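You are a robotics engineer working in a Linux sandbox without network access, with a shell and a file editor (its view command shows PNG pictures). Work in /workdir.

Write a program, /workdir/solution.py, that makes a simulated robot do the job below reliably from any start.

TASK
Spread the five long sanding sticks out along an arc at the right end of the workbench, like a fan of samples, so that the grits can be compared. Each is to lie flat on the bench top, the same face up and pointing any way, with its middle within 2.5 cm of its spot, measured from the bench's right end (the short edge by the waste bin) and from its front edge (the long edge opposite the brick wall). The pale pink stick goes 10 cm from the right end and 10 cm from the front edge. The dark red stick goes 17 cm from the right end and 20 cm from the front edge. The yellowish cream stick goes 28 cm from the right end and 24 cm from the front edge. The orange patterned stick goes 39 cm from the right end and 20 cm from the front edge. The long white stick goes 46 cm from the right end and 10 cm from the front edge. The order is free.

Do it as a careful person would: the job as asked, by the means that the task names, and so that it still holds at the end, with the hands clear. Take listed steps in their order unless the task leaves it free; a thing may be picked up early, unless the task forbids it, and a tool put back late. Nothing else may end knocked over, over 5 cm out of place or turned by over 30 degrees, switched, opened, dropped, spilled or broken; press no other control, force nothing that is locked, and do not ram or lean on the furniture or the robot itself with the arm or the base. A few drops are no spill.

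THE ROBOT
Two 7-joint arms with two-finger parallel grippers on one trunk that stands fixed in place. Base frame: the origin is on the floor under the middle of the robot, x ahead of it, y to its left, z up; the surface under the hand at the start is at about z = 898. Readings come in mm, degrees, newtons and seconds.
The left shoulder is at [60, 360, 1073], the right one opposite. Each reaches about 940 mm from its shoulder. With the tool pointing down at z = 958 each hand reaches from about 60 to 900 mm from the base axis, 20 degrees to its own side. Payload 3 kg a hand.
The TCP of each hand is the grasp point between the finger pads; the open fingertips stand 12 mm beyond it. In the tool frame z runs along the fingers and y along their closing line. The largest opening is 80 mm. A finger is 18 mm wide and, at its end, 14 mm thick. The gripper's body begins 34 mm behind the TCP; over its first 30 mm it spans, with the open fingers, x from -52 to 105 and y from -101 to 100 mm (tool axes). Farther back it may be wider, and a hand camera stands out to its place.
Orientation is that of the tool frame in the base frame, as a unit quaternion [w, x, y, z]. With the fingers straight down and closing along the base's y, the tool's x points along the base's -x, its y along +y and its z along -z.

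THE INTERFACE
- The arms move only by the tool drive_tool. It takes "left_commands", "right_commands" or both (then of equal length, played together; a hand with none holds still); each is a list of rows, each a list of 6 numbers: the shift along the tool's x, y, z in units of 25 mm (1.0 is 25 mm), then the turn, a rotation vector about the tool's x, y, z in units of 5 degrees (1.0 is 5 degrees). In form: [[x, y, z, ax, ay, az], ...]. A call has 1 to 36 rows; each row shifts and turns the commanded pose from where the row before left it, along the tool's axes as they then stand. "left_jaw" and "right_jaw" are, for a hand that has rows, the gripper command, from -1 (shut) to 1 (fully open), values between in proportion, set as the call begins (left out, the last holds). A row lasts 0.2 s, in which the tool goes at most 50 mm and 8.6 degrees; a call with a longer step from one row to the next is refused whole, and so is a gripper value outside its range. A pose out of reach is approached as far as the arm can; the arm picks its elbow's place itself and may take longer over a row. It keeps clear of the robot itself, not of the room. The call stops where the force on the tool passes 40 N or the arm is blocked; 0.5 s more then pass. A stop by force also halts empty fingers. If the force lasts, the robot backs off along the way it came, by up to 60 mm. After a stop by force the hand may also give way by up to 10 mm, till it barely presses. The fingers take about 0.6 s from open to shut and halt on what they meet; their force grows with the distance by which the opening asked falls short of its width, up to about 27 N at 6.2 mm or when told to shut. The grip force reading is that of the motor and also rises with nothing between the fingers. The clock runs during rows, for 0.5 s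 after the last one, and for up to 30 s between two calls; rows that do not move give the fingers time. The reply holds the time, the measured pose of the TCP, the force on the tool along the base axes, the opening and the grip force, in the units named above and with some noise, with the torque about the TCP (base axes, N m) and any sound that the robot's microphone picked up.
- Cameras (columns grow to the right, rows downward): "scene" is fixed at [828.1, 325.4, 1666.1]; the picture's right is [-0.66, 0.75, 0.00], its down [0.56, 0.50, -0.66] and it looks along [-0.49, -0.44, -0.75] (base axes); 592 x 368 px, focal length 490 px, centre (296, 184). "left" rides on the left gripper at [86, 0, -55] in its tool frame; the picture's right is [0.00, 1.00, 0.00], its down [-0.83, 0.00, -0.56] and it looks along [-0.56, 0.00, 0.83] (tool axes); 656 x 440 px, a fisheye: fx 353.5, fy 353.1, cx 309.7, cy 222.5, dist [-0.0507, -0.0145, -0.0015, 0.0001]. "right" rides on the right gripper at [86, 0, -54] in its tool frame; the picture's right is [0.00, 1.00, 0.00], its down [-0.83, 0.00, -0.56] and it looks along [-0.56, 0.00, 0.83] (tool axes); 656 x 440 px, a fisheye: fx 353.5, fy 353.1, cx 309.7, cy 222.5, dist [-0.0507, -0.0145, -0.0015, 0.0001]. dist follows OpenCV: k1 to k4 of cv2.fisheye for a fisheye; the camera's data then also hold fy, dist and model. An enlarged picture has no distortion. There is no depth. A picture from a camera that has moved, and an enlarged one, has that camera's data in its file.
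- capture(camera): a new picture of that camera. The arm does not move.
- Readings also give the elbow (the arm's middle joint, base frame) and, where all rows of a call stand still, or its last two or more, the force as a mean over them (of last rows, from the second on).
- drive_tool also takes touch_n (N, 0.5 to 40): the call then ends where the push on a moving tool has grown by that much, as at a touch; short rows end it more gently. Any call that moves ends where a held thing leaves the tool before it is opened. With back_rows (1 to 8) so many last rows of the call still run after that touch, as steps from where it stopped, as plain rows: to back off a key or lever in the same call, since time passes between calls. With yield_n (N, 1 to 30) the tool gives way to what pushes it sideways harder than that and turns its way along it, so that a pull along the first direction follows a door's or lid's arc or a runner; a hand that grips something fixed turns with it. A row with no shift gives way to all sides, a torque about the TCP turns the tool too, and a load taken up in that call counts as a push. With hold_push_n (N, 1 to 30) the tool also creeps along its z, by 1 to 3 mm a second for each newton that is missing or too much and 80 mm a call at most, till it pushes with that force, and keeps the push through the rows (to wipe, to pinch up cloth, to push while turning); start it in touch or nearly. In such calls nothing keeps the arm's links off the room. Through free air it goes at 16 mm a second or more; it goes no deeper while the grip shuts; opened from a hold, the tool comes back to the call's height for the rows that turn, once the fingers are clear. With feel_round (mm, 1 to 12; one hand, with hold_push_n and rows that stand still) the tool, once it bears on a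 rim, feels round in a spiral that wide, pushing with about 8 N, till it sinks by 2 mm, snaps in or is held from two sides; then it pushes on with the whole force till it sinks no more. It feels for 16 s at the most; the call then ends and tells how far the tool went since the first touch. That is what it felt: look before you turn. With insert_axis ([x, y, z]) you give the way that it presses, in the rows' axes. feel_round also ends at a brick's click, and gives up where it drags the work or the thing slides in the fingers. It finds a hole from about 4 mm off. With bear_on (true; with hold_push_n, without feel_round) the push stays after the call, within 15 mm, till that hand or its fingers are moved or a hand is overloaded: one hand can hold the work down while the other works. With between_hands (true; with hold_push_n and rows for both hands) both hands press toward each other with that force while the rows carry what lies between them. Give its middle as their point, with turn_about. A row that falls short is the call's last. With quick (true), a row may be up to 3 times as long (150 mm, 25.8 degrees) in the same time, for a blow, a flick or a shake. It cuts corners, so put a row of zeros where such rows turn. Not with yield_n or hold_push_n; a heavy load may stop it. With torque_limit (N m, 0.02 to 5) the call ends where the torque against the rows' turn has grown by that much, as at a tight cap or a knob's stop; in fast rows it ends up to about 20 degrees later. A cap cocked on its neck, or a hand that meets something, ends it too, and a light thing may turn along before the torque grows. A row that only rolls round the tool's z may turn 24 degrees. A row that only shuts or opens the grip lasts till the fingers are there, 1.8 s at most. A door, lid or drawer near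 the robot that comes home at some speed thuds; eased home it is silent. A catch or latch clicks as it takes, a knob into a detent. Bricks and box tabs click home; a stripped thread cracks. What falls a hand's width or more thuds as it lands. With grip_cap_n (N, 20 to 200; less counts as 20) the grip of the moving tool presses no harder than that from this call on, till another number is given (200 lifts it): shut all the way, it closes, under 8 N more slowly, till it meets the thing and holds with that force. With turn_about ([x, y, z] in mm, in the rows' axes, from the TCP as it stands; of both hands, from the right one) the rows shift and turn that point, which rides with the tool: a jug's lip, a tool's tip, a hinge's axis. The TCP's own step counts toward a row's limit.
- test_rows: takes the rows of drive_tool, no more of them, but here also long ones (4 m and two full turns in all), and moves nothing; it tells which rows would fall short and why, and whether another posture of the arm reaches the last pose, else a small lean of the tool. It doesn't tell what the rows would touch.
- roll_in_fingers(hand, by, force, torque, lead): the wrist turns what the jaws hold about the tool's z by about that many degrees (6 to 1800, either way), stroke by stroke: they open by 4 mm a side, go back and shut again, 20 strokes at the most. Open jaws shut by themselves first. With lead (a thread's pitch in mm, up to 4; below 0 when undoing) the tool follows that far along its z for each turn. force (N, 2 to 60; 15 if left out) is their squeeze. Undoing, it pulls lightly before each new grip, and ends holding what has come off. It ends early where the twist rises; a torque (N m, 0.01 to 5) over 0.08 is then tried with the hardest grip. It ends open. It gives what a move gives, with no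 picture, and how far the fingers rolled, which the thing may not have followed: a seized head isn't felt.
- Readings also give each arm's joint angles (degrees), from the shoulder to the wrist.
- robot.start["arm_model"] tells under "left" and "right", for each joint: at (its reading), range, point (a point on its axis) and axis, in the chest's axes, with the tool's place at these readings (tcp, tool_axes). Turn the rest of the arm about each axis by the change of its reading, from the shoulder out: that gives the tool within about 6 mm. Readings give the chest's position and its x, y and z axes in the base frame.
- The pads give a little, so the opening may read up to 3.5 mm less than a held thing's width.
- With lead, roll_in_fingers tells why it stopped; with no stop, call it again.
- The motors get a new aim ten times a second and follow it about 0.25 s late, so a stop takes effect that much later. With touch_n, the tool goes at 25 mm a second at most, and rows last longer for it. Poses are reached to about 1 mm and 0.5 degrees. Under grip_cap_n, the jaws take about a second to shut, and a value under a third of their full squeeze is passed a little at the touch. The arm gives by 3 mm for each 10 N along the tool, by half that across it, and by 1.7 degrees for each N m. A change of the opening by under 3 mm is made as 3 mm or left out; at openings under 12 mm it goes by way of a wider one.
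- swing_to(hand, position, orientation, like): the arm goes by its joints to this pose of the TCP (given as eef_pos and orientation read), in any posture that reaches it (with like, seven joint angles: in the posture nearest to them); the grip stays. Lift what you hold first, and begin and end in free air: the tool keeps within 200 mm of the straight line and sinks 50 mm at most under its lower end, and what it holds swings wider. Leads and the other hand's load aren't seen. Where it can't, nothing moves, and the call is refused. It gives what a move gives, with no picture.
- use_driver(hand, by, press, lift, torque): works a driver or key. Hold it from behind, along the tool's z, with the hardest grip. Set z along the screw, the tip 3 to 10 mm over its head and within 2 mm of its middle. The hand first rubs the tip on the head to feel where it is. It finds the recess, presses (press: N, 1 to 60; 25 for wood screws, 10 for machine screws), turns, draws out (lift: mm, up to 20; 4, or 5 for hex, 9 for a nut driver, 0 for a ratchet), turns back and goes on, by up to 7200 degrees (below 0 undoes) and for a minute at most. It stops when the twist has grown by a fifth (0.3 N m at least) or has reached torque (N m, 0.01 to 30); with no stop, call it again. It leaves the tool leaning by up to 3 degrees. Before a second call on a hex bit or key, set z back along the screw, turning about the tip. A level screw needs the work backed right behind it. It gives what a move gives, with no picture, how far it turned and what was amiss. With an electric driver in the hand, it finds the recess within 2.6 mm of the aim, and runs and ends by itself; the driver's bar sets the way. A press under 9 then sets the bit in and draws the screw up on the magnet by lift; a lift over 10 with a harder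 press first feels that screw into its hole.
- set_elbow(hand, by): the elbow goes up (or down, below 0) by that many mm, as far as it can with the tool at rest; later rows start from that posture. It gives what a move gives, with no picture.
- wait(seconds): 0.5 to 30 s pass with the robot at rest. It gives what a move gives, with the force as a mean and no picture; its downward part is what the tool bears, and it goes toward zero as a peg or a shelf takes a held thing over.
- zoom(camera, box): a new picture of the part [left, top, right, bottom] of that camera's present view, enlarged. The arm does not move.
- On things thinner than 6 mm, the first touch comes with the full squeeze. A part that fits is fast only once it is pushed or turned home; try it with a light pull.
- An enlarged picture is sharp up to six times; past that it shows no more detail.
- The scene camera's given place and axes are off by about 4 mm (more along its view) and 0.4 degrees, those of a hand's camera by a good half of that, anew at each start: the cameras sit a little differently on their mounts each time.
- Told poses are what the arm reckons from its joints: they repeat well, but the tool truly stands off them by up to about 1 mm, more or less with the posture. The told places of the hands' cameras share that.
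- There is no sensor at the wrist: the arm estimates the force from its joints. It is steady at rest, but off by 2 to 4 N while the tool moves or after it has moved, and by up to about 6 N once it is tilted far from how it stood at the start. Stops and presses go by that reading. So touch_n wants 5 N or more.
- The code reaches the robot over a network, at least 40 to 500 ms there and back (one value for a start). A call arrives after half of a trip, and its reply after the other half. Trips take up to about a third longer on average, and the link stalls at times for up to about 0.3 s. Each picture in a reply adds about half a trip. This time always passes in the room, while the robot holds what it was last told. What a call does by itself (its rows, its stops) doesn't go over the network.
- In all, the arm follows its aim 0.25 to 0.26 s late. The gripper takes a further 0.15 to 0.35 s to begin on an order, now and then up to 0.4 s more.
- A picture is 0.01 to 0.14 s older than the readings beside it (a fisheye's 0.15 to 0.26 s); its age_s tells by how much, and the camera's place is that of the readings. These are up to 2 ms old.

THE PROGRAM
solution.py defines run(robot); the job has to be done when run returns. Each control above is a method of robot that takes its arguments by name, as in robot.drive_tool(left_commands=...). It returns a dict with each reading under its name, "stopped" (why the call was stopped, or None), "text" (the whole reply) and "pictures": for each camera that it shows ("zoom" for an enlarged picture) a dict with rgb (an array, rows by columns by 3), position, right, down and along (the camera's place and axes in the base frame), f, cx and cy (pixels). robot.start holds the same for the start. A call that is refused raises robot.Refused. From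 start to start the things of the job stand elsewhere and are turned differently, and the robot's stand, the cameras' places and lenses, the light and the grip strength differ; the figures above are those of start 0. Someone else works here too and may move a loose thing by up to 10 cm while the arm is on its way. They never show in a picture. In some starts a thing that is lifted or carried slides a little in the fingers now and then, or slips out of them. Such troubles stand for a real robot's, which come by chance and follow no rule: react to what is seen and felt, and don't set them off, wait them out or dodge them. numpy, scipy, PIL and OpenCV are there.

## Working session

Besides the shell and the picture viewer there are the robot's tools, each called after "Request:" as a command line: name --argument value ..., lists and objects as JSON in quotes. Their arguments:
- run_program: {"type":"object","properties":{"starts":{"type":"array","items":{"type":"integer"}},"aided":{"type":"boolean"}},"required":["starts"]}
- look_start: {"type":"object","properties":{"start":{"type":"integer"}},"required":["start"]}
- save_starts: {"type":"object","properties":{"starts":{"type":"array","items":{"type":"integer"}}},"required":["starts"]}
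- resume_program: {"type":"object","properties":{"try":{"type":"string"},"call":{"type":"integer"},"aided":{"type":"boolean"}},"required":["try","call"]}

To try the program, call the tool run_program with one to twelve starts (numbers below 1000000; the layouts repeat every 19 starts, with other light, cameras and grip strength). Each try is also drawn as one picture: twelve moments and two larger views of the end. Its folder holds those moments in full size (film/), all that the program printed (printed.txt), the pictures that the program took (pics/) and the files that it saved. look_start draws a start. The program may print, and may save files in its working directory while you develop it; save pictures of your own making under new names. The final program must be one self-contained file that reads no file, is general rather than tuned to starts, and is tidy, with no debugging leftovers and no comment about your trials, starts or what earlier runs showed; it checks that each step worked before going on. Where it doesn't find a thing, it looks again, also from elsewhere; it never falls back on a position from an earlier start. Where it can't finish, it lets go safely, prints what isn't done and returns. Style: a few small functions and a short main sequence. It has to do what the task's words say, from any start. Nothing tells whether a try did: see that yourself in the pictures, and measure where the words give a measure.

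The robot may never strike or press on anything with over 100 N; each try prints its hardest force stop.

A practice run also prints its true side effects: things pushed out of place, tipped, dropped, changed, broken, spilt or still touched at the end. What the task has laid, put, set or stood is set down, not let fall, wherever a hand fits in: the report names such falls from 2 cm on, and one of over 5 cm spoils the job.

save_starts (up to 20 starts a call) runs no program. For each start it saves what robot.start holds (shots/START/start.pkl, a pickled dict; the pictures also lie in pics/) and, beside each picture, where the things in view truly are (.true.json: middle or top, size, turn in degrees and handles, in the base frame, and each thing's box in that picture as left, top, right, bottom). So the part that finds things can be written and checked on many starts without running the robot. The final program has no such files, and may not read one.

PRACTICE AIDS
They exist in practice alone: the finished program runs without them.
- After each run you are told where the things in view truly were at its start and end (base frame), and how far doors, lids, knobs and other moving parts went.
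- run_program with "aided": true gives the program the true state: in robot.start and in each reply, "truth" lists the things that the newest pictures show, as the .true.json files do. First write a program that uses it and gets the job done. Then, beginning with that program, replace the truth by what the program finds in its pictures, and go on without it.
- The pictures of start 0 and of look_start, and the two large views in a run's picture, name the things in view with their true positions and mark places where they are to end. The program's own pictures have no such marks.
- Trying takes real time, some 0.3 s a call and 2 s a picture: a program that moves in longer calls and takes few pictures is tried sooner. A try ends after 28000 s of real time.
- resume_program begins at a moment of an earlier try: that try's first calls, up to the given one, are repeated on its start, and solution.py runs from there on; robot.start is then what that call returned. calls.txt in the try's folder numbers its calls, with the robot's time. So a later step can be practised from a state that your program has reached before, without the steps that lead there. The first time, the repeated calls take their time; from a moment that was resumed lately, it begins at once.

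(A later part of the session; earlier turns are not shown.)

```bash
cd /workdir; cat > tools.py <<'E'
import pickle, json, numpy as np, cv2
def load(s): return pickle.load(open(f'shots/{s}/start.pkl','rb'))
def truth(s):
    T={}
    for c in ('scene','left','right'):
        for t in json.load(open(f'shots/{s}/pics/000_{c}.true.json'))['things']: T[t['name']]=t
    return T
E
python3 -c "
from tools import *
for s in range(19):
    d=load(s);T=truth(s)
    print('---',s,d['left_eef_pos'],d['right_eef_pos'],d['left_orientation'],d['right_orientation'],d['pictures']['scene']['position'],d['chest position'])
    for n in sorted(T):
        t=T[n]; print('   ',n,t['centre'],t.get('size'),t.get('yaw'),t.get('tilt'),t.get('foot_top_z'))
ims=[load(s)['pictures']['scene']['rgb'] for s in range(19)]
print([i.shape for i in ims])
ims=[cv2.resize(i,(592,368)) for i in ims]+[ims[0]*0]
for k in range(2):
    r=[np.hstack(ims[k*9+i*3:k*9+i*3+3]) for i in range(3)]
    cv2.imwrite(f'pics/sc{k}.png',np.vstack(r)[...,::-1])
"
```

```text
--- 0 [333.3, 42.0, 1146.5] [478.8, -337.3, 1099.8] [0.0, 0.0, 1.0, 0.0] [0.0, 0.0, 1.0, 0.0] [ 828.1  325.4 1666.1] [0.1, -0.1, 1073.1]
    black pigment tub [534.0, 211.0, 922.0] [60.0, 60.0, 50.0] -90.0 0 [897.0, 947.0]
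    copper parts bag [612.0, 165.0, 904.0] None None None None
    cream sanding stick [587.0, -286.0, 899.0] [163.0, 18.0, 3.0] -90.0 0 [897.0, 900.0]
    grey parts bag [631.0, 245.0, 904.0] None None None None
    model holder stand [560.0, 358.0, 930.0] [126.0, 153.0, 65.0] -90.0 0 [897.0, 963.0]
    patterned sanding stick [660.0, -88.0, 899.0] [176.0, 21.0, 3.0] -90.0 0 [897.0, 900.0]
    pink sanding stick [243.0, -144.0, 899.0] [162.0, 19.0, 4.0] -90.0 0 [897.0, 902.0]
    red sanding stick [647.0, -280.0, 899.0] [176.0, 17.0, 3.0] -90.0 0 [897.0, 900.0]
    white sanding stick [590.0, -88.0, 899.0] [178.0, 19.0, 3.0] -90.0 0 [897.0, 900.0]
    workbench [682.0, 850.0, 449.0] [2400.0, 935.0, 898.0] -90.0 0 [0.0, 898.0]
--- 1 [668.6, 186.7, 1080.7] [536.2, -267.0, 1153.2] [0.0, 0.0, 1.0, 0.0] [0.0, 0.001, 1.0, 0.0] [ 886.6 -524.3 1586.1] [-0.1, -0.0, 1073.0]
    amber lens bag [689.0, 386.0, 918.0] None None None None
    black pigment tub [584.0, 311.0, 922.0] [60.0, 60.0, 50.0] -90.0 0 [897.0, 947.0]
    copper parts bag [663.0, 265.0, 904.0] None None None None
    cream sanding stick [627.0, -168.0, 899.0] [163.0, 18.0, 3.0] -90.0 0 [897.0, 900.0]
    grey parts bag [681.0, 344.0, 904.0] None None None None
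    hand drill grip [647.0, 459.0, 914.0] [82.0, 35.0, 35.0] -86.0 2 [896.0, 933.0]
    large parts bag [812.0, 279.0, 903.0] None None None None
    model holder stand [611.0, 458.0, 930.0] [126.0, 153.0, 65.0] -90.0 0 [897.0, 963.0]
    patterned sanding stick [710.0, 14.0, 899.0] [176.0, 21.0, 3.0] -90.0 0 [897.0, 900.0]
    pink sanding stick [422.0, -62.0, 899.0] [162.0, 19.0, 4.0] -90.0 0 [897.0, 902.0]
    red glue tube [704.0, 416.0, 909.0] [23.0, 23.0, 63.0] -73.0 90 [897.0, 921.0]
    red glue tube cap [697.0, 442.0, 909.0] [11.0, 11.0, 20.0] -73.0 90 [904.0, 914.0]
    red sanding stick [729.0, -172.0, 899.0] [176.0, 17.0, 3.0] -90.0 0 [897.0, 900.0]
    scale rule [910.0, 255.0, 906.0] [133.0, 22.0, 4.0] -76.0 6 [897.0, 916.0]
    white sanding stick [640.0, 14.0, 899.0] [178.0, 19.0, 3.0] -90.0 0 [897.0, 900.0]
    workbench [733.0, 950.0, 449.0] [2400.0, 935.0, 898.0] -90.0 0 [0.0, 898.0]
--- 2 [584.3, 114.1, 1166.8] [430.6, -297.9, 1156.2] [0.0, 0.0, 1.0, 0.0] [0.0, 0.0, 1.0, 0.0] [ 898.  -378.5 1704. ] [-0.0, 0.2, 1072.9]
    amber lens bag [689.0, 336.0, 918.0] None None None None
    black pigment tub [584.0, 261.0, 922.0] [60.0, 60.0, 50.0] -90.0 0 [897.0, 947.0]
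    copper parts bag [663.0, 215.0, 904.0] None None None None
    cream sanding stick [656.0, -218.0, 899.0] [163.0, 18.0, 3.0] -90.0 0 [897.0, 900.0]
    grey parts bag [681.0, 294.0, 904.0] None None None None
    hand drill grip [647.0, 409.0, 914.0] [82.0, 35.0, 35.0] -86.0 2 [896.0, 933.0]
    large parts bag [812.0, 229.0, 903.0] None None None None
    model holder stand [611.0, 408.0, 930.0] [126.0, 153.0, 65.0] -90.0 0 [897.0, 963.0]
    patterned sanding stick [728.0, -50.0, 899.0] [176.0, 21.0, 3.0] -90.0 0 [897.0, 900.0]
    pink sanding stick [493.0, -123.0, 899.0] [162.0, 19.0, 4.0] -90.0 0 [897.0, 902.0]
    red glue tube [704.0, 366.0, 909.0] [23.0, 23.0, 63.0] -73.0 90 [897.0, 921.0]
    red glue tube cap [697.0, 392.0, 909.0] [11.0, 11.0, 20.0] -73.0 90 [904.0, 914.0]
    red sanding stick [710.0, -234.0, 899.0] [176.0, 17.0, 3.0] -90.0 0 [897.0, 900.0]
    scale rule [910.0, 205.0, 906.0] [133.0, 22.0, 4.0] -76.0 6 [897.0, 916.0]
    white sanding stick [640.0, -44.0, 899.0] [178.0, 19.0, 3.0] -90.0 0 [897.0, 900.0]
    workbench [733.0, 900.0, 449.0] [2400.0, 935.0, 898.0] -90.0 0 [0.0, 898.0]
--- 3 [526.0, 91.9, 1118.2] [521.6, -381.3, 1111.9] [0.0, 0.0, 1.0, 0.0] [0.0, 0.0, 1.0, 0.0] [1008.  -476.  1577.3] [-0.0, -0.2, 1073.1]
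    amber lens bag [689.0, 286.0, 918.0] None None None None
    black pigment tub [584.0, 211.0, 922.0] [60.0, 60.0, 50.0] -90.0 0 [897.0, 947.0]
    copper parts bag [662.0, 165.0, 904.0] None None None None
    cream sanding stick [659.0, -252.0, 899.0] [163.0, 18.0, 3.0] -90.0 0 [897.0, 900.0]
    grey parts bag [681.0, 245.0, 904.0] None None None None
    hand drill grip [647.0, 359.0, 914.0] [82.0, 35.0, 35.0] -86.0 2 [896.0, 933.0]
    large parts bag [812.0, 179.0, 903.0] None None None None
    model holder stand [610.0, 358.0, 930.0] [126.0, 153.0, 65.0] -90.0 0 [897.0, 963.0]
    patterned sanding stick [730.0, -91.0, 899.0] [176.0, 21.0, 3.0] -90.0 0 [897.0, 900.0]
    pink sanding stick [303.0, -129.0, 899.0] [162.0, 19.0, 4.0] -90.0 0 [897.0, 902.0]
    red bottle tip [730.0, 373.0, 903.0] [16.0, 12.0, 12.0] -109.0 0 [897.0, 909.0]
    red glue tube [704.0, 316.0, 909.0] [23.0, 23.0, 63.0] -73.0 90 [897.0, 921.0]
    red glue tube cap [697.0, 342.0, 909.0] [11.0, 11.0, 20.0] -73.0 90 [904.0, 914.0]
    red sanding stick [721.0, -266.0, 899.0] [176.0, 17.0, 3.0] -90.0 0 [897.0, 900.0]
    white sanding stick [642.0, -52.0, 899.0] [178.0, 19.0, 3.0] -90.0 0 [897.0, 900.0]
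    workbench [732.0, 850.0, 449.0] [2400.0, 935.0, 898.0] -90.0 0 [0.0, 898.0]
--- 4 [639.0, 202.3, 1186.8] [537.2, -287.2, 1181.4] [0.0, 0.0, 1.0, 0.0] [0.0, 0.0, 1.0, 0.0] [ 812.4 -638.  1538.4] [0.1, 0.1, 1073.1]
    amber lens bag [739.0, 336.0, 918.0] None None None None
    black paint jar cap [762.0, 473.0, 939.0] [31.0, 31.0, 19.0] -165.0 0 [929.0, 948.0]
    black pigment tub [634.0, 261.0, 922.0] [60.0, 60.0, 50.0] -90.0 0 [897.0, 947.0]
    copper parts bag [712.0, 215.0, 904.0] None None None None
    cream sanding stick [676.0, -164.0, 899.0] [163.0, 18.0, 3.0] -90.0 0 [897.0, 900.0]
    grey parts bag [731.0, 295.0, 904.0] None None None None
    hand drill grip [697.0, 409.0, 914.0] [82.0, 35.0, 35.0] -86.0 2 [896.0, 933.0]
    large parts bag [862.0, 229.0, 903.0] None None None None
    model holder stand [660.0, 408.0, 930.0] [126.0, 153.0, 65.0] -90.0 0 [897.0, 963.0]
    patterned sanding stick [760.0, 26.0, 899.0] [176.0, 21.0, 3.0] -90.0 0 [897.0, 900.0]
    pink sanding stick [479.0, -21.0, 899.0] [162.0, 19.0, 4.0] -90.0 0 [897.0, 902.0]
    red glue tube [754.0, 366.0, 909.0] [23.0, 23.0, 63.0] -73.0 90 [897.0, 921.0]
    red glue tube cap [747.0, 392.0, 909.0] [11.0, 11.0, 20.0] -73.0 90 [904.0, 914.0]
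    red sanding stick [760.0, -164.0, 899.0] [176.0, 17.0, 3.0] -90.0 0 [897.0, 900.0]
    white sanding stick [690.0, 26.0, 899.0] [178.0, 19.0, 3.0] -90.0 0 [897.0, 900.0]
    workbench [782.0, 900.0, 449.0] [2400.0, 935.0, 898.0] -90.0 0 [0.0, 898.0]
--- 5 [506.5, 213.1, 1107.5] [471.4, -224.5, 1090.0] [0.001, 0.0, 1.0, 0.0] [0.0, 0.0, 1.0, 0.0] [ 959.6   -3.6 1750.4] [-0.1, 0.1, 1073.0]
    amber lens bag [739.0, 336.0, 918.0] None None None None
    black paint jar cap [762.0, 473.0, 939.0] [31.0, 31.0, 19.0] -165.0 0 [929.0, 948.0]
    black pigment tub [634.0, 261.0, 922.0] [60.0, 60.0, 50.0] -90.0 0 [897.0, 947.0]
    copper parts bag [713.0, 215.0, 904.0] None None None None
    cream sanding stick [690.0, -169.0, 899.0] [163.0, 18.0, 3.0] -90.0 0 [897.0, 900.0]
    grey parts bag [731.0, 294.0, 904.0] None None None None
    hand drill grip [697.0, 409.0, 914.0] [82.0, 35.0, 35.0] -86.0 2 [896.0, 933.0]
    model holder stand [661.0, 408.0, 930.0] [126.0, 153.0, 65.0] -90.0 0 [897.0, 963.0]
    patterned sanding stick [760.0, 21.0, 899.0] [176.0, 21.0, 3.0] -90.0 0 [897.0, 900.0]
    pink sanding stick [490.0, -50.0, 899.0] [162.0, 19.0, 4.0] -90.0 0 [897.0, 902.0]
    red glue tube [754.0, 366.0, 909.0] [23.0, 23.0, 63.0] -73.0 90 [897.0, 921.0]
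    red glue tube cap [747.0, 392.0, 909.0] [11.0, 11.0, 20.0] -73.0 90 [904.0, 914.0]
    red sanding stick [754.0, -182.0, 899.0] [176.0, 17.0, 3.0] -90.0 0 [897.0, 900.0]
    short sanding stick [727.0, 470.0, 901.0] [42.0, 10.0, 2.0] -33.0 0 [900.0, 902.0]
    white sanding stick [673.0, 13.0, 899.0] [178.0, 19.0, 3.0] -90.0 0 [897.0, 900.0]
    workbench [783.0, 900.0, 449.0] [2400.0, 935.0, 898.0] -90.0 0 [0.0, 898.0]
--- 6 [333.6, 34.4, 1123.4] [414.3, -316.4, 1156.2] [0.0, 0.001, 1.0, -0.001] [0.0, 0.0, 1.0, 0.0] [ 968.5  216.4 1653.8] [-0.1, 0.2, 1073.0]
    black pigment tub [584.0, 211.0, 922.0] [60.0, 60.0, 50.0] -90.0 0 [897.0, 947.0]
    copper parts bag [663.0, 165.0, 904.0] None None None None
    cream sanding stick [651.0, -284.0, 899.0] [163.0, 18.0, 3.0] -90.0 0 [897.0, 900.0]
    patterned sanding stick [725.0, -67.0, 899.0] [176.0, 21.0, 3.0] -90.0 0 [897.0, 900.0]
    pink sanding stick [302.0, -140.0, 899.0] [162.0, 19.0, 4.0] -90.0 0 [897.0, 902.0]
    red sanding stick [710.0, -274.0, 899.0] [176.0, 17.0, 3.0] -90.0 0 [897.0, 900.0]
    white sanding stick [650.0, -63.0, 899.0] [178.0, 19.0, 3.0] -90.0 0 [897.0, 900.0]
    workbench [733.0, 850.0, 449.0] [2400.0, 935.0, 898.0] -90.0 0 [0.0, 898.0]
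--- 7 [531.7, 228.1, 1109.6] [509.5, -290.8, 1170.7] [0.0, 0.0, 1.0, 0.0] [0.0, 0.0, 1.0, 0.0] [ 510.2 1027.2 1656.6] [-0.1, -0.0, 1072.8]
    amber lens bag [689.0, 336.0, 918.0] None None None None
    black paint jar cap [712.0, 473.0, 939.0] [31.0, 31.0, 19.0] -165.0 0 [929.0, 948.0]
    black pigment tub [584.0, 261.0, 922.0] [60.0, 60.0, 50.0] -90.0 0 [897.0, 947.0]
    copper parts bag [663.0, 215.0, 904.0] None None None None
    cream sanding stick [628.0, -168.0, 899.0] [163.0, 18.0, 3.0] -90.0 0 [897.0, 900.0]
    grey parts bag [681.0, 294.0, 904.0] None None None None
    hand drill grip [647.0, 409.0, 914.0] [82.0, 35.0, 35.0] -86.0 2 [896.0, 933.0]
    model holder stand [611.0, 408.0, 930.0] [126.0, 153.0, 65.0] -90.0 0 [897.0, 963.0]
    patterned sanding stick [710.0, 30.0, 899.0] [176.0, 21.0, 3.0] -90.0 0 [897.0, 900.0]
    pink sanding stick [300.0, -40.0, 899.0] [162.0, 19.0, 4.0] -90.0 0 [897.0, 902.0]
    red bottle tip [730.0, 423.0, 903.0] [16.0, 12.0, 12.0] -109.0 0 [897.0, 909.0]
    red glue tube [704.0, 366.0, 909.0] [23.0, 23.0, 63.0] -73.0 90 [897.0, 921.0]
    red glue tube cap [697.0, 392.0, 909.0] [11.0, 11.0, 20.0] -73.0 90 [904.0, 914.0]
    red sanding stick [704.0, -178.0, 899.0] [176.0, 17.0, 3.0] -90.0 0 [897.0, 900.0]
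    white sanding stick [640.0, 30.0, 899.0] [178.0, 19.0, 3.0] -90.0 0 [897.0, 900.0]
    workbench [733.0, 900.0, 449.0] [2400.0, 935.0, 898.0] -90.0 0 [0.0, 898.0]
--- 8 [539.7, 190.5, 1123.3] [545.6, -302.2, 1143.7] [0.0, -0.001, 1.0, 0.0] [0.0, 0.001, 1.0, 0.0] [ 917.1 -122.7 1710.2] [0.1, -0.0, 1073.1]
    amber lens bag [639.0, 386.0, 918.0] None None None None
    black pigment tub [534.0, 311.0, 922.0] [60.0, 60.0, 50.0] -90.0 0 [897.0, 947.0]
    copper parts bag [612.0, 265.0, 904.0] None None None None
    cream sanding stick [603.0, -153.0, 899.0] [163.0, 18.0, 3.0] -90.0 0 [897.0, 900.0]
    grey parts bag [631.0, 345.0, 904.0] None None None None
    hand drill grip [597.0, 459.0, 914.0] [82.0, 35.0, 35.0] -86.0 2 [896.0, 933.0]
    large parts bag [762.0, 279.0, 903.0] None None None None
    model holder stand [560.0, 458.0, 930.0] [126.0, 153.0, 65.0] -90.0 0 [897.0, 963.0]
    patterned sanding stick [660.0, 26.0, 899.0] [176.0, 21.0, 3.0] -90.0 0 [897.0, 900.0]
    pink sanding stick [392.0, -21.0, 899.0] [162.0, 19.0, 4.0] -90.0 0 [897.0, 902.0]
    red bottle tip [680.0, 473.0, 903.0] [16.0, 12.0, 12.0] -109.0 0 [897.0, 909.0]
    red glue tube [654.0, 416.0, 909.0] [23.0, 23.0, 63.0] -73.0 90 [897.0, 921.0]
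    red glue tube cap [647.0, 442.0, 909.0] [11.0, 11.0, 20.0] -73.0 90 [904.0, 914.0]
    red sanding stick [668.0, -158.0, 899.0] [176.0, 17.0, 3.0] -90.0 0 [897.0, 900.0]
    white sanding stick [590.0, 26.0, 899.0] [178.0, 19.0, 3.0] -90.0 0 [897.0, 900.0]
    workbench [682.0, 950.0, 449.0] [2400.0, 935.0, 898.0] -90.0 0 [0.0, 898.0]
--- 9 [507.9, 162.5, 1120.8] [513.4, -247.6, 1158.0] [0.0, 0.0, 1.0, 0.0] [0.0, 0.0, 1.0, 0.0] [ 978.5  286.4 1620.9] [0.2, -0.2, 1073.0]
    amber lens bag [689.0, 336.0, 918.0] None None None None
    black pigment tub [584.0, 261.0, 922.0] [60.0, 60.0, 50.0] -90.0 0 [897.0, 947.0]
    copper parts bag [663.0, 215.0, 904.0] None None None None
    cream sanding stick [640.0, -224.0, 899.0] [163.0, 18.0, 3.0] -90.0 0 [897.0, 901.0]
    grey parts bag [681.0, 294.0, 904.0] None None None None
    hand drill grip [647.0, 409.0, 914.0] [82.0, 35.0, 35.0] -86.0 2 [896.0, 933.0]
    large parts bag [812.0, 229.0, 903.0] None None None None
    model holder stand [611.0, 408.0, 930.0] [126.0, 153.0, 65.0] -90.0 0 [897.0, 963.0]
    patterned sanding stick [710.0, -34.0, 899.0] [176.0, 21.0, 3.0] -90.0 0 [897.0, 900.0]
    pink sanding stick [327.0, -79.0, 899.0] [162.0, 19.0, 4.0] -90.0 0 [897.0, 902.0]
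    red bottle tip [730.0, 423.0, 903.0] [16.0, 12.0, 12.0] -109.0 0 [897.0, 909.0]
    red glue tube [704.0, 366.0, 909.0] [23.0, 23.0, 63.0] -73.0 90 [897.0, 921.0]
    red glue tube cap [697.0, 392.0, 909.0] [11.0, 11.0, 20.0] -73.0 90 [904.0, 914.0]
    red sanding stick [710.0, -224.0, 899.0] [176.0, 17.0, 3.0] -90.0 0 [897.0, 900.0]
    white sanding stick [625.0, -47.0, 899.0] [178.0, 19.0, 3.0] -90.0 0 [897.0, 900.0]
    workbench [733.0, 900.0, 449.0] [2400.0, 935.0, 898.0] -90.0 0 [0.0, 898.0]
--- 10 [639.7, 154.3, 1095.1] [411.7, -329.7, 1090.5] [0.0, 0.0, 1.0, 0.0] [0.0, 0.0, 1.0, 0.001] [ 937.8 -763.1 1931.7] [0.0, -0.0, 1072.9]
    amber lens bag [689.0, 286.0, 918.0] None None None None
    black pigment tub [584.0, 211.0, 922.0] [60.0, 60.0, 50.0] -90.0 0 [897.0, 947.0]
    copper parts bag [662.0, 165.0, 904.0] None None None None
    cream sanding stick [640.0, -287.0, 899.0] [163.0, 18.0, 3.0] -90.0 0 [897.0, 900.0]
    grey parts bag [681.0, 245.0, 904.0] None None None None
    hand drill grip [647.0, 359.0, 914.0] [82.0, 35.0, 35.0] -86.0 2 [896.0, 933.0]
    large parts bag [812.0, 179.0, 903.0] None None None None
    model holder stand [610.0, 358.0, 930.0] [126.0, 153.0, 65.0] -90.0 0 [897.0, 963.0]
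    patterned sanding stick [710.0, -97.0, 899.0] [176.0, 21.0, 3.0] -90.0 0 [897.0, 900.0]
    pink sanding stick [446.0, -154.0, 899.0] [162.0, 19.0, 4.0] -90.0 0 [897.0, 902.0]
    red bottle tip [730.0, 373.0, 903.0] [16.0, 12.0, 12.0] -109.0 0 [897.0, 909.0]
    red glue tube [704.0, 316.0, 909.0] [23.0, 23.0, 63.0] -73.0 90 [897.0, 921.0]
    red glue tube cap [697.0, 342.0, 909.0] [11.0, 11.0, 20.0] -73.0 90 [904.0, 914.0]
    red sanding stick [703.0, -277.0, 899.0] [176.0, 17.0, 3.0] -90.0 0 [897.0, 900.0]
    white sanding stick [627.0, -77.0, 899.0] [178.0, 19.0, 3.0] -90.0 0 [897.0, 900.0]
    workbench [732.0, 850.0, 449.0] [2400.0, 935.0, 898.0] -90.0 0 [0.0, 898.0]
--- 11 [554.7, 205.8, 1156.4] [595.7, -315.1, 1085.8] [0.001, 0.001, 1.0, 0.001] [0.0, 0.0, 1.0, 0.0] [ 880.  -233.8 1722.5] [-0.1, 0.1, 1072.9]
    amber lens bag [639.0, 336.0, 918.0] None None None None
    black pigment tub [534.0, 261.0, 922.0] [60.0, 60.0, 50.0] -90.0 0 [897.0, 947.0]
    copper parts bag [613.0, 215.0, 904.0] None None None None
    cream sanding stick [624.0, -138.0, 899.0] [163.0, 18.0, 3.0] -90.0 0 [897.0, 900.0]
    grey parts bag [631.0, 294.0, 904.0] None None None None
    hand drill grip [597.0, 409.0, 914.0] [82.0, 35.0, 35.0] -86.0 2 [896.0, 933.0]
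    large parts bag [762.0, 229.0, 903.0] None None None None
    model holder stand [561.0, 408.0, 930.0] [126.0, 153.0, 65.0] -90.0 0 [897.0, 963.0]
    patterned sanding stick [660.0, -24.0, 899.0] [176.0, 21.0, 3.0] -90.0 0 [897.0, 900.0]
    pink sanding stick [355.0, -69.0, 899.0] [162.0, 19.0, 4.0] -90.0 0 [897.0, 902.0]
    red bottle tip [680.0, 423.0, 903.0] [16.0, 12.0, 12.0] -109.0 0 [897.0, 909.0]
    red glue tube [654.0, 366.0, 909.0] [23.0, 23.0, 63.0] -73.0 90 [897.0, 921.0]
    red glue tube cap [647.0, 392.0, 909.0] [11.0, 11.0, 20.0] -73.0 90 [904.0, 914.0]
    red sanding stick [660.0, -214.0, 899.0] [176.0, 17.0, 3.0] -90.0 0 [897.0, 900.0]
    white sanding stick [605.0, -27.0, 899.0] [178.0, 19.0, 3.0] -90.0 0 [897.0, 900.0]
    workbench [683.0, 900.0, 449.0] [2400.0, 935.0, 898.0] -90.0 0 [0.0, 898.0]
--- 12 [523.7, 244.8, 1149.4] [500.0, -214.7, 1106.9] [0.0, 0.0, 1.0, 0.0] [0.0, 0.0, 1.0, 0.0] [ 959.2  190.1 1753.8] [0.1, -0.1, 1073.1]
    amber lens bag [739.0, 386.0, 918.0] None None None None
    black paint jar cap [762.0, 523.0, 939.0] [31.0, 31.0, 19.0] -165.0 0 [929.0, 948.0]
    black pigment tub [634.0, 311.0, 922.0] [60.0, 60.0, 50.0] -90.0 0 [897.0, 947.0]
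    copper parts bag [713.0, 265.0, 904.0] None None None None
    cream sanding stick [705.0, -184.0, 899.0] [163.0, 18.0, 3.0] -90.0 0 [897.0, 900.0]
    grey parts bag [731.0, 344.0, 904.0] None None None None
    hand drill grip [697.0, 459.0, 914.0] [82.0, 35.0, 35.0] -86.0 2 [896.0, 933.0]
    large parts bag [862.0, 279.0, 903.0] None None None None
    model holder stand [661.0, 458.0, 930.0] [126.0, 153.0, 65.0] -90.0 0 [897.0, 963.0]
    patterned sanding stick [760.0, 9.0, 899.0] [176.0, 21.0, 3.0] -90.0 0 [897.0, 900.0]
    pink sanding stick [515.0, -69.0, 899.0] [162.0, 19.0, 4.0] -90.0 0 [897.0, 902.0]
    red glue tube [754.0, 416.0, 909.0] [23.0, 23.0, 63.0] -73.0 90 [897.0, 921.0]
    red glue tube cap [747.0, 442.0, 909.0] [11.0, 11.0, 20.0] -73.0 90 [904.0, 914.0]
    red sanding stick [780.0, -177.0, 899.0] [176.0, 17.0, 3.0] -90.0 0 [897.0, 900.0]
    white sanding stick [702.0, -10.0, 899.0] [178.0, 19.0, 3.0] -90.0 0 [897.0, 900.0]
    workbench [783.0, 950.0, 449.0] [2400.0, 935.0, 898.0] -90.0 0 [0.0, 898.0]
--- 13 [584.7, 207.7, 1143.3] [588.1, -283.0, 1112.0] [0.0, 0.0, 1.0, 0.0] [0.0, -0.001, 1.0, 0.0] [ 236.1 -709.6 1597.3] [0.0, -0.2, 1073.1]
    amber lens bag [689.0, 336.0, 918.0] None None None None
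    black pigment tub [584.0, 261.0, 922.0] [60.0, 60.0, 50.0] -90.0 0 [897.0, 947.0]
    copper parts bag [663.0, 215.0, 904.0] None None None None
    cream sanding stick [656.0, -162.0, 899.0] [163.0, 18.0, 3.0] -90.0 0 [897.0, 900.0]
    grey parts bag [681.0, 294.0, 904.0] None None None None
    hand drill grip [647.0, 409.0, 914.0] [82.0, 35.0, 35.0] -86.0 2 [896.0, 933.0]
    large parts bag [812.0, 229.0, 903.0] None None None None
    model holder stand [611.0, 408.0, 930.0] [126.0, 153.0, 65.0] -90.0 0 [897.0, 963.0]
    patterned sanding stick [710.0, 32.0, 899.0] [176.0, 21.0, 3.0] -90.0 0 [897.0, 900.0]
    pink sanding stick [286.0, -37.0, 899.0] [162.0, 19.0, 4.0] -90.0 0 [897.0, 902.0]
    red bottle tip [730.0, 423.0, 903.0] [16.0, 12.0, 12.0] -109.0 0 [897.0, 909.0]
    red glue tube [704.0, 366.0, 909.0] [23.0, 23.0, 63.0] -73.0 90 [897.0, 921.0]
    red glue tube cap [697.0, 392.0, 909.0] [11.0, 11.0, 20.0] -73.0 90 [904.0, 914.0]
    red sanding stick [706.0, -175.0, 899.0] [176.0, 17.0, 3.0] -90.0 0 [897.0, 900.0]
    white sanding stick [643.0, 16.0, 899.0] [178.0, 19.0, 3.0] -90.0 0 [897.0, 900.0]
    workbench [733.0, 900.0, 449.0] [2400.0, 935.0, 898.0] -90.0 0 [0.0, 898.0]
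--- 14 [643.3, 188.8, 1139.1] [553.0, -386.6, 1187.0] [-0.001, 0.0, 1.0, 0.0] [0.0, 0.0, 1.0, 0.0] [1040.6  -50.4 1711.7] [0.1, -0.0, 1073.1]
    amber lens bag [739.0, 336.0, 918.0] None None None None
    black pigment tub [634.0, 261.0, 922.0] [60.0, 60.0, 50.0] -90.0 0 [897.0, 947.0]
    copper parts bag [712.0, 215.0, 904.0] None None None None
    cream sanding stick [709.0, -212.0, 899.0] [163.0, 18.0, 3.0] -90.0 0 [897.0, 900.0]
    grey parts bag [731.0, 295.0, 904.0] None None None None
    hand drill grip [697.0, 409.0, 914.0] [82.0, 35.0, 35.0] -86.0 2 [896.0, 933.0]
    large parts bag [862.0, 229.0, 903.0] None None None None
    model holder stand [660.0, 408.0, 930.0] [126.0, 153.0, 65.0] -90.0 0 [897.0, 963.0]
    patterned sanding stick [751.0, -19.0, 899.0] [176.0, 21.0, 3.0] -90.0 0 [897.0, 900.0]
    pink sanding stick [611.0, -98.0, 899.0] [162.0, 19.0, 4.0] -90.0 0 [897.0, 902.0]
    red bottle tip [780.0, 423.0, 903.0] [16.0, 12.0, 12.0] -109.0 0 [897.0, 909.0]
    red glue tube [754.0, 366.0, 909.0] [23.0, 23.0, 63.0] -73.0 90 [897.0, 921.0]
    red glue tube cap [747.0, 392.0, 909.0] [11.0, 11.0, 20.0] -73.0 90 [904.0, 914.0]
    red sanding stick [760.0, -209.0, 899.0] [176.0, 17.0, 3.0] -90.0 0 [897.0, 900.0]
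    white sanding stick [707.0, -22.0, 899.0] [178.0, 19.0, 3.0] -90.0 0 [897.0, 900.0]
    workbench [782.0, 900.0, 449.0] [2400.0, 935.0, 898.0] -90.0 0 [0.0, 898.0]
--- 15 [546.0, 217.6, 1142.5] [573.9, -267.1, 1088.2] [0.0, 0.0, 1.0, 0.0] [0.0, 0.0, 1.0, 0.0] [ 951.   250.  1696.9] [0.1, 0.0, 1073.0]
    amber lens bag [739.0, 336.0, 918.0] None None None None
    black paint jar cap [762.0, 473.0, 939.0] [31.0, 31.0, 19.0] -165.0 0 [929.0, 948.0]
    black pigment tub [634.0, 261.0, 922.0] [60.0, 60.0, 50.0] -90.0 0 [897.0, 947.0]
    copper parts bag [713.0, 215.0, 904.0] None None None None
    cream sanding stick [698.0, -176.0, 899.0] [163.0, 18.0, 3.0] -90.0 0 [897.0, 900.0]
    grey parts bag [731.0, 294.0, 904.0] None None None None
    hand drill grip [697.0, 409.0, 914.0] [82.0, 35.0, 35.0] -86.0 2 [896.0, 933.0]
    model holder stand [661.0, 408.0, 930.0] [126.0, 153.0, 65.0] -90.0 0 [897.0, 963.0]
    patterned sanding stick [760.0, 26.0, 899.0] [176.0, 21.0, 3.0] -90.0 0 [897.0, 900.0]
    pink sanding stick [465.0, -36.0, 899.0] [162.0, 19.0, 4.0] -90.0 0 [897.0, 902.0]
    red bottle tip [780.0, 423.0, 903.0] [16.0, 12.0, 12.0] -109.0 0 [897.0, 909.0]
    red glue tube [754.0, 366.0, 909.0] [23.0, 23.0, 63.0] -73.0 90 [897.0, 921.0]
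    red glue tube cap [747.0, 392.0, 909.0] [11.0, 11.0, 20.0] -73.0 90 [904.0, 914.0]
    red sanding stick [760.0, -164.0, 899.0] [176.0, 17.0, 3.0] -90.0 0 [897.0, 900.0]
    white sanding stick [704.0, 18.0, 899.0] [178.0, 19.0, 3.0] -90.0 0 [897.0, 900.0]
    workbench [783.0, 900.0, 449.0] [2400.0, 935.0, 898.0] -90.0 0 [0.0, 898.0]
--- 16 [622.1, 184.0, 1101.8] [455.2, -241.9, 1169.3] [0.0, 0.0, 1.0, 0.0] [0.0, 0.0, 1.0, 0.0] [ 962.3  -69.2 1727.5] [0.2, -0.0, 1073.1]
    amber lens bag [689.0, 386.0, 918.0] None None None None
    black pigment tub [584.0, 311.0, 922.0] [60.0, 60.0, 50.0] -90.0 0 [897.0, 947.0]
    copper parts bag [663.0, 265.0, 904.0] None None None None
    cream sanding stick [641.0, -170.0, 899.0] [163.0, 18.0, 3.0] -90.0 0 [897.0, 900.0]
    grey parts bag [681.0, 344.0, 904.0] None None None None
    hand drill grip [647.0, 459.0, 914.0] [82.0, 35.0, 35.0] -86.0 2 [896.0, 933.0]
    large parts bag [812.0, 279.0, 903.0] None None None None
    model holder stand [611.0, 458.0, 930.0] [126.0, 153.0, 65.0] -90.0 0 [897.0, 963.0]
    patterned sanding stick [690.0, -21.0, 899.0] [176.0, 21.0, 3.0] -90.0 0 [897.0, 900.0]
    pink sanding stick [287.0, -39.0, 899.0] [162.0, 19.0, 4.0] -90.0 0 [897.0, 902.0]
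    red glue tube [704.0, 416.0, 909.0] [23.0, 23.0, 63.0] -73.0 90 [897.0, 921.0]
    red glue tube cap [697.0, 442.0, 909.0] [11.0, 11.0, 20.0] -73.0 90 [904.0, 914.0]
    red sanding stick [710.0, -185.0, 899.0] [176.0, 17.0, 3.0] -90.0 0 [897.0, 900.0]
    scale rule [910.0, 255.0, 906.0] [133.0, 22.0, 4.0] -76.0 6 [897.0, 916.0]
    white sanding stick [640.0, 5.0, 899.0] [178.0, 19.0, 3.0] -90.0 0 [897.0, 900.0]
    workbench [733.0, 950.0, 449.0] [2400.0, 935.0, 898.0] -90.0 0 [0.0, 898.0]
--- 17 [510.9, 211.1, 1158.6] [540.7, -217.0, 1086.9] [0.0, -0.001, 1.0, -0.001] [0.0, 0.0, 1.0, 0.0] [ 942.8  438.1 1568.3] [-0.0, -0.1, 1072.9]
    amber lens bag [689.0, 386.0, 918.0] None None None None
    black pigment tub [584.0, 311.0, 922.0] [60.0, 60.0, 50.0] -90.0 0 [897.0, 947.0]
    copper parts bag [663.0, 265.0, 904.0] None None None None
    cream sanding stick [640.0, -181.0, 899.0] [163.0, 18.0, 3.0] -90.0 0 [897.0, 900.0]
    grey parts bag [681.0, 344.0, 904.0] None None None None
    hand drill grip [647.0, 459.0, 914.0] [82.0, 35.0, 35.0] -86.0 2 [896.0, 933.0]
    large parts bag [812.0, 279.0, 903.0] None None None None
    model holder stand [611.0, 458.0, 930.0] [126.0, 153.0, 65.0] -90.0 0 [897.0, 963.0]
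    patterned sanding stick [692.0, 18.0, 899.0] [176.0, 21.0, 3.0] -90.0 0 [897.0, 900.0]
    pink sanding stick [305.0, -45.0, 899.0] [162.0, 19.0, 4.0] -90.0 0 [897.0, 902.0]
    red bottle tip [730.0, 473.0, 903.0] [16.0, 12.0, 12.0] -109.0 0 [897.0, 909.0]
    red glue tube [704.0, 416.0, 909.0] [23.0, 23.0, 63.0] -73.0 90 [897.0, 921.0]
    red glue tube cap [697.0, 442.0, 909.0] [11.0, 11.0, 20.0] -73.0 90 [904.0, 914.0]
    red sanding stick [710.0, -181.0, 899.0] [176.0, 17.0, 3.0] -90.0 0 [897.0, 900.0]
    white sanding stick [639.0, 17.0, 899.0] [178.0, 19.0, 3.0] -90.0 0 [897.0, 900.0]
    workbench [733.0, 950.0, 449.0] [2400.0, 935.0, 898.0] -90.0 0 [0.0, 898.0]
--- 18 [631.1, 154.5, 1172.7] [492.1, -248.1, 1178.6] [0.0, 0.0, 1.0, 0.0] [0.0, 0.0, 1.0, 0.0] [ 984.1 -121.  1683. ] [-0.0, -0.0, 1072.9]
    amber lens bag [689.0, 336.0, 918.0] None None None None
    black pigment tub [584.0, 261.0, 922.0] [60.0, 60.0, 50.0] -90.0 0 [897.0, 947.0]
    copper parts bag [663.0, 215.0, 904.0] None None None None
    cream sanding stick [657.0, -167.0, 899.0] [163.0, 18.0, 3.0] -90.0 0 [897.0, 900.0]
    grey parts bag [681.0, 294.0, 904.0] None None None None
    hand drill grip [647.0, 409.0, 914.0] [82.0, 35.0, 35.0] -86.0 2 [896.0, 933.0]
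    large parts bag [812.0, 229.0, 903.0] None None None None
    model holder stand [611.0, 408.0, 930.0] [126.0, 153.0, 65.0] -90.0 0 [897.0, 963.0]
    patterned sanding stick [710.0, 26.0, 899.0] [176.0, 21.0, 3.0] -90.0 0 [897.0, 900.0]
    pink sanding stick [416.0, -52.0, 899.0] [162.0, 19.0, 4.0] -90.0 0 [897.0, 902.0]
    red glue tube [704.0, 366.0, 909.0] [23.0, 23.0, 63.0] -73.0 90 [897.0, 921.0]
    red glue tube cap [697.0, 392.0, 909.0] [11.0, 11.0, 20.0] -73.0 90 [904.0, 914.0]
    red sanding stick [728.0, -151.0, 899.0] [176.0, 17.0, 3.0] -90.0 0 [897.0, 900.0]
    white sanding stick [640.0, 26.0, 899.0] [178.0, 19.0, 3.0] -90.0 0 [897.0, 900.0]
    window mask sheet [811.0, 411.0, 948.0] None None None None
    workbench [733.0, 900.0, 449.0] [2400.0, 935.0, 898.0] -90.0 0 [0.0, 898.0]
[(368, 592, 3), (368, 592, 3), (368, 592, 3), (368, 592, 3), (368, 592, 3), (368, 592, 3), (368, 592, 3), (368, 592, 3), (368, 592, 3), (368, 592, 3), (368, 592, 3), (368, 592, 3), (368, 592, 3), (368, 592, 3), (368, 592, 3), (368, 592, 3), (368, 592, 3), (368, 592, 3), (368, 592, 3)]
```

View /workdir/pics/sc0.png

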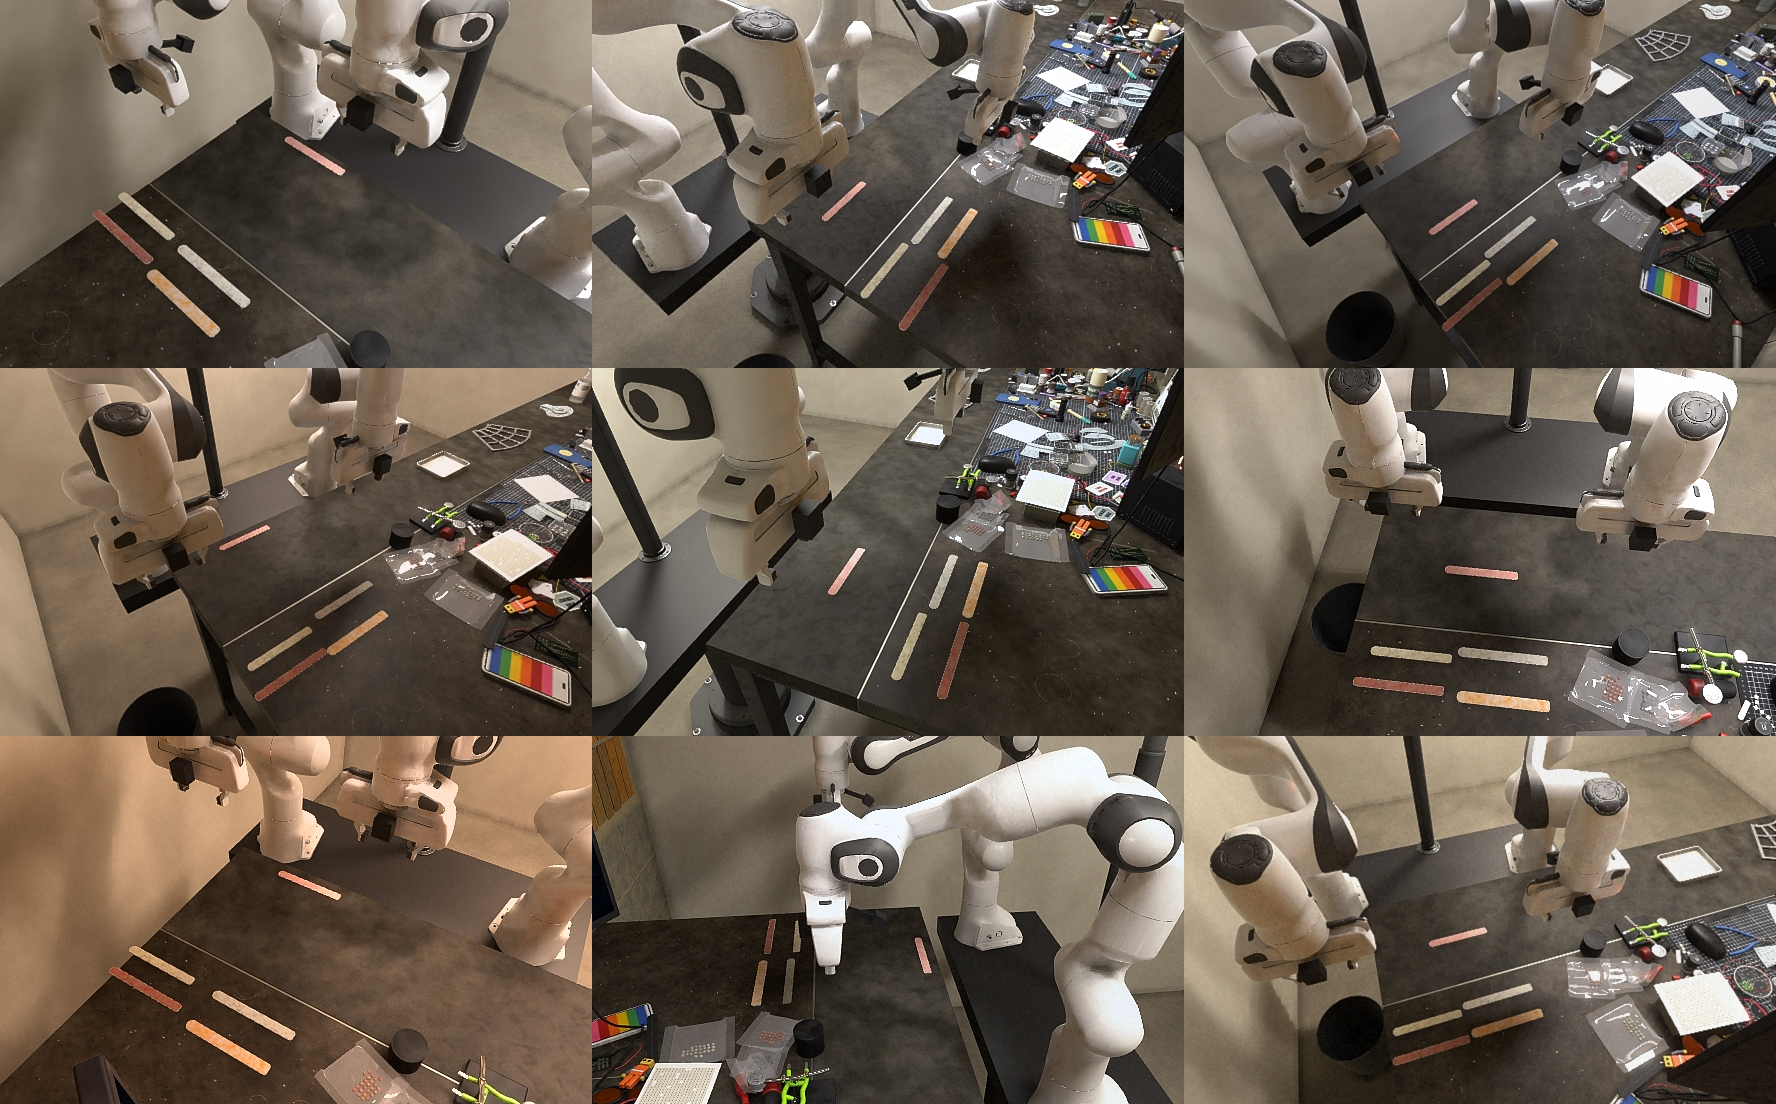

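View /workdir/pics/sc1.png

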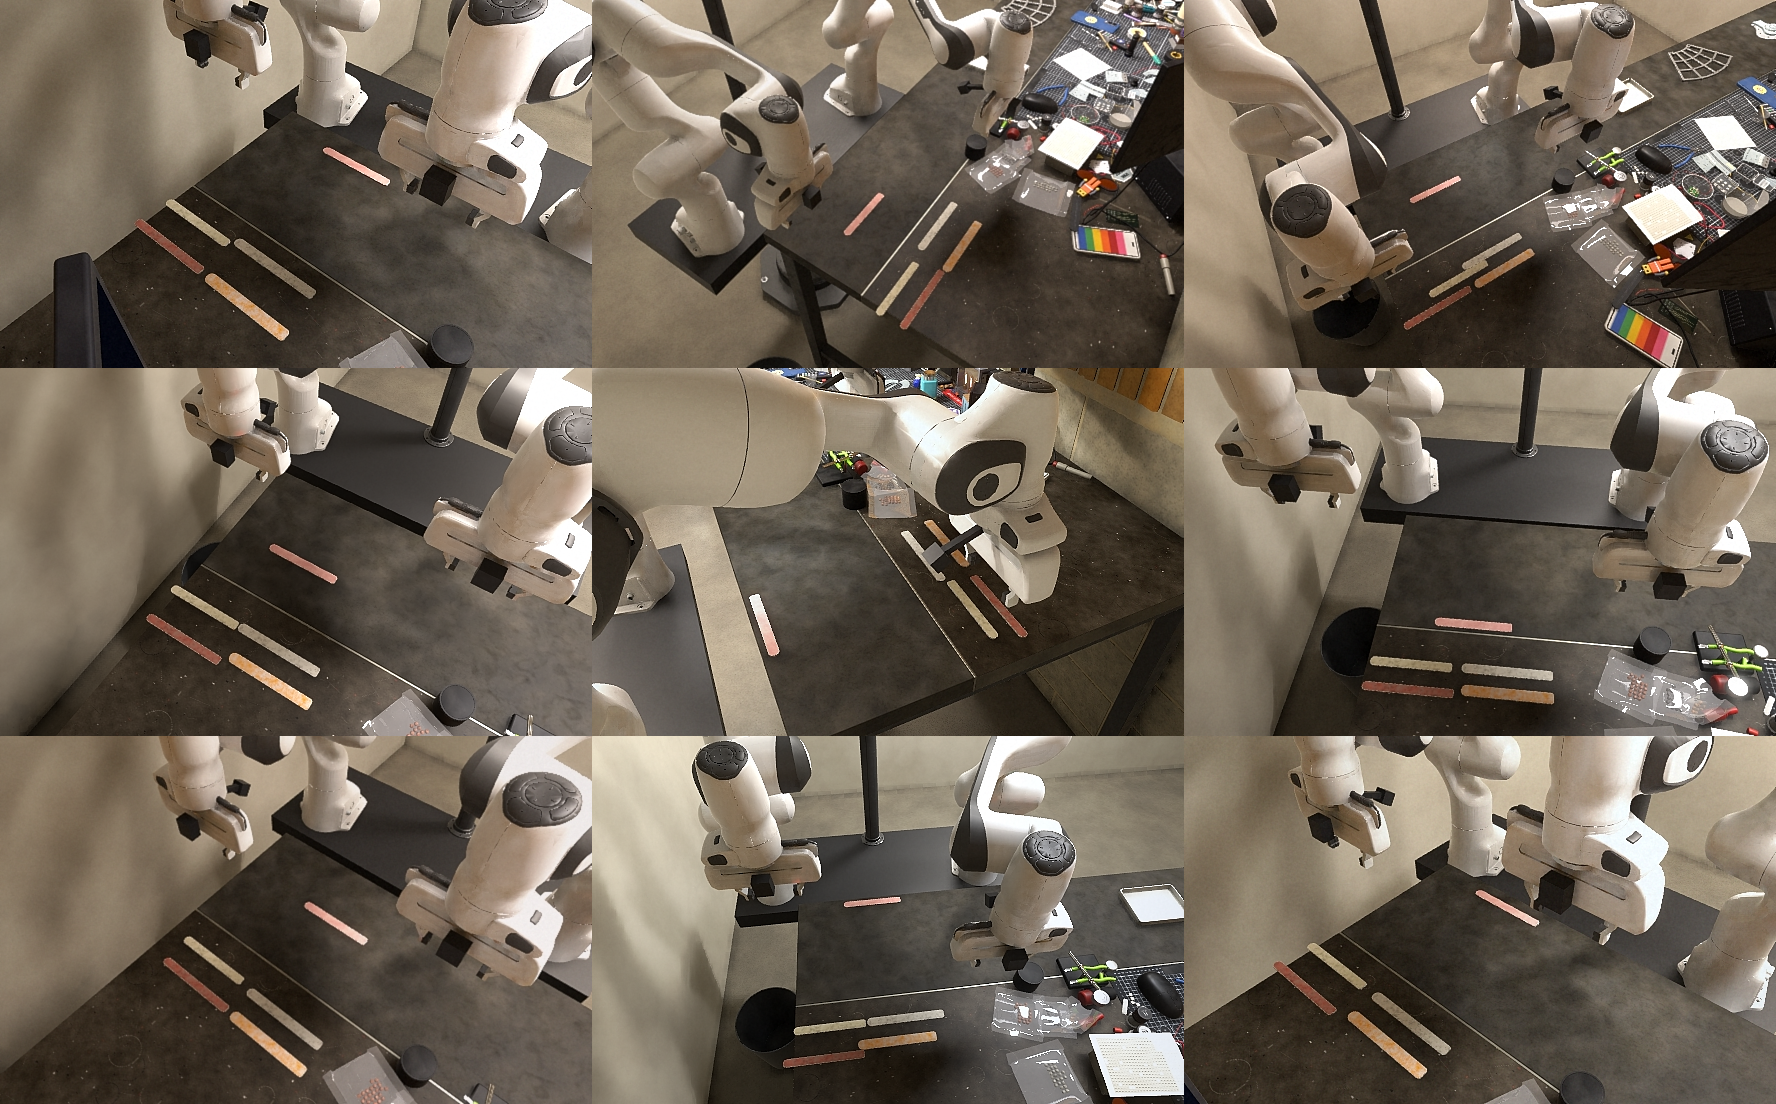

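```bash
cd /workdir; cat > solution.py <<'E'
import numpy as np, pickle
from scipy.spatial.transform import Rotation as Rot

def pose(r,h):
    w,x,y,z=r[h+'_orientation']
    return np.array(r[h+'_eef_pos'],float),Rot.from_quat([x,y,z,w])
def down(yaw,tilt=0):
    return Rot.from_euler('z',yaw,degrees=True)*Rot.from_euler('y',180+tilt,degrees=True)
def rows(p0,R0,p1,R1,step=35,turn=7):
    rv=(R0.inv()*R1).as_rotvec()
    n=int(max(1,np.ceil(np.linalg.norm(p1-p0)/step),np.ceil(np.degrees(np.linalg.norm(rv))/turn)))
    out=[];R=R0
    for i in range(n):
        out.append(list(R.inv().apply((p1-p0)/n)/25)+list(np.degrees(rv/n)/5))
        R=R*Rot.from_rotvec(rv/n)
    return [[float(v) for v in r] for r in out]
def run(robot):
    S={'r':robot.start}
    shots=[]
    def show(r):
        print(r['text'].replace('\n',' | '), list(r.get('pictures',{})))
    def go(h,p,R,**k):
        rr=rows(*pose(S['r'],h),np.array(p,float),R)
        t=robot.test_rows(**{h+'_commands':rr}); print('TEST',{a:b for a,b in t.items() if a!='pictures'})
        r=robot.drive_tool(**{h+'_commands':rr},**k); S['r']=r; show(r); shots.append(r); return r
    go('left',[450,400,1200],down(0))
    go('right',[480,-200,1230],down(0,25))
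    r=robot.capture(camera='right'); show(r); shots.append(r)
    r=robot.zoom(camera='right',box=[160,110,496,330]); show(r); shots.append(r)
    print({k:v for k,v in r['pictures']['zoom'].items() if k!='rgb'}, r['pictures']['zoom']['rgb'].shape)
    go('right',[380,-200,1200],down(0,34))
    go('right',[620,-150,1200],down(0,34))
    go('right',[620,-150,1050],down(0,0))
    go('right',[620,-150,1050],down(-90,0))
    go('right',[620,-150,960],down(-90,0),right_jaw=0.0)
    pickle.dump(shots,open('shots.pkl','wb'))
E
```

```text
(no output)
```

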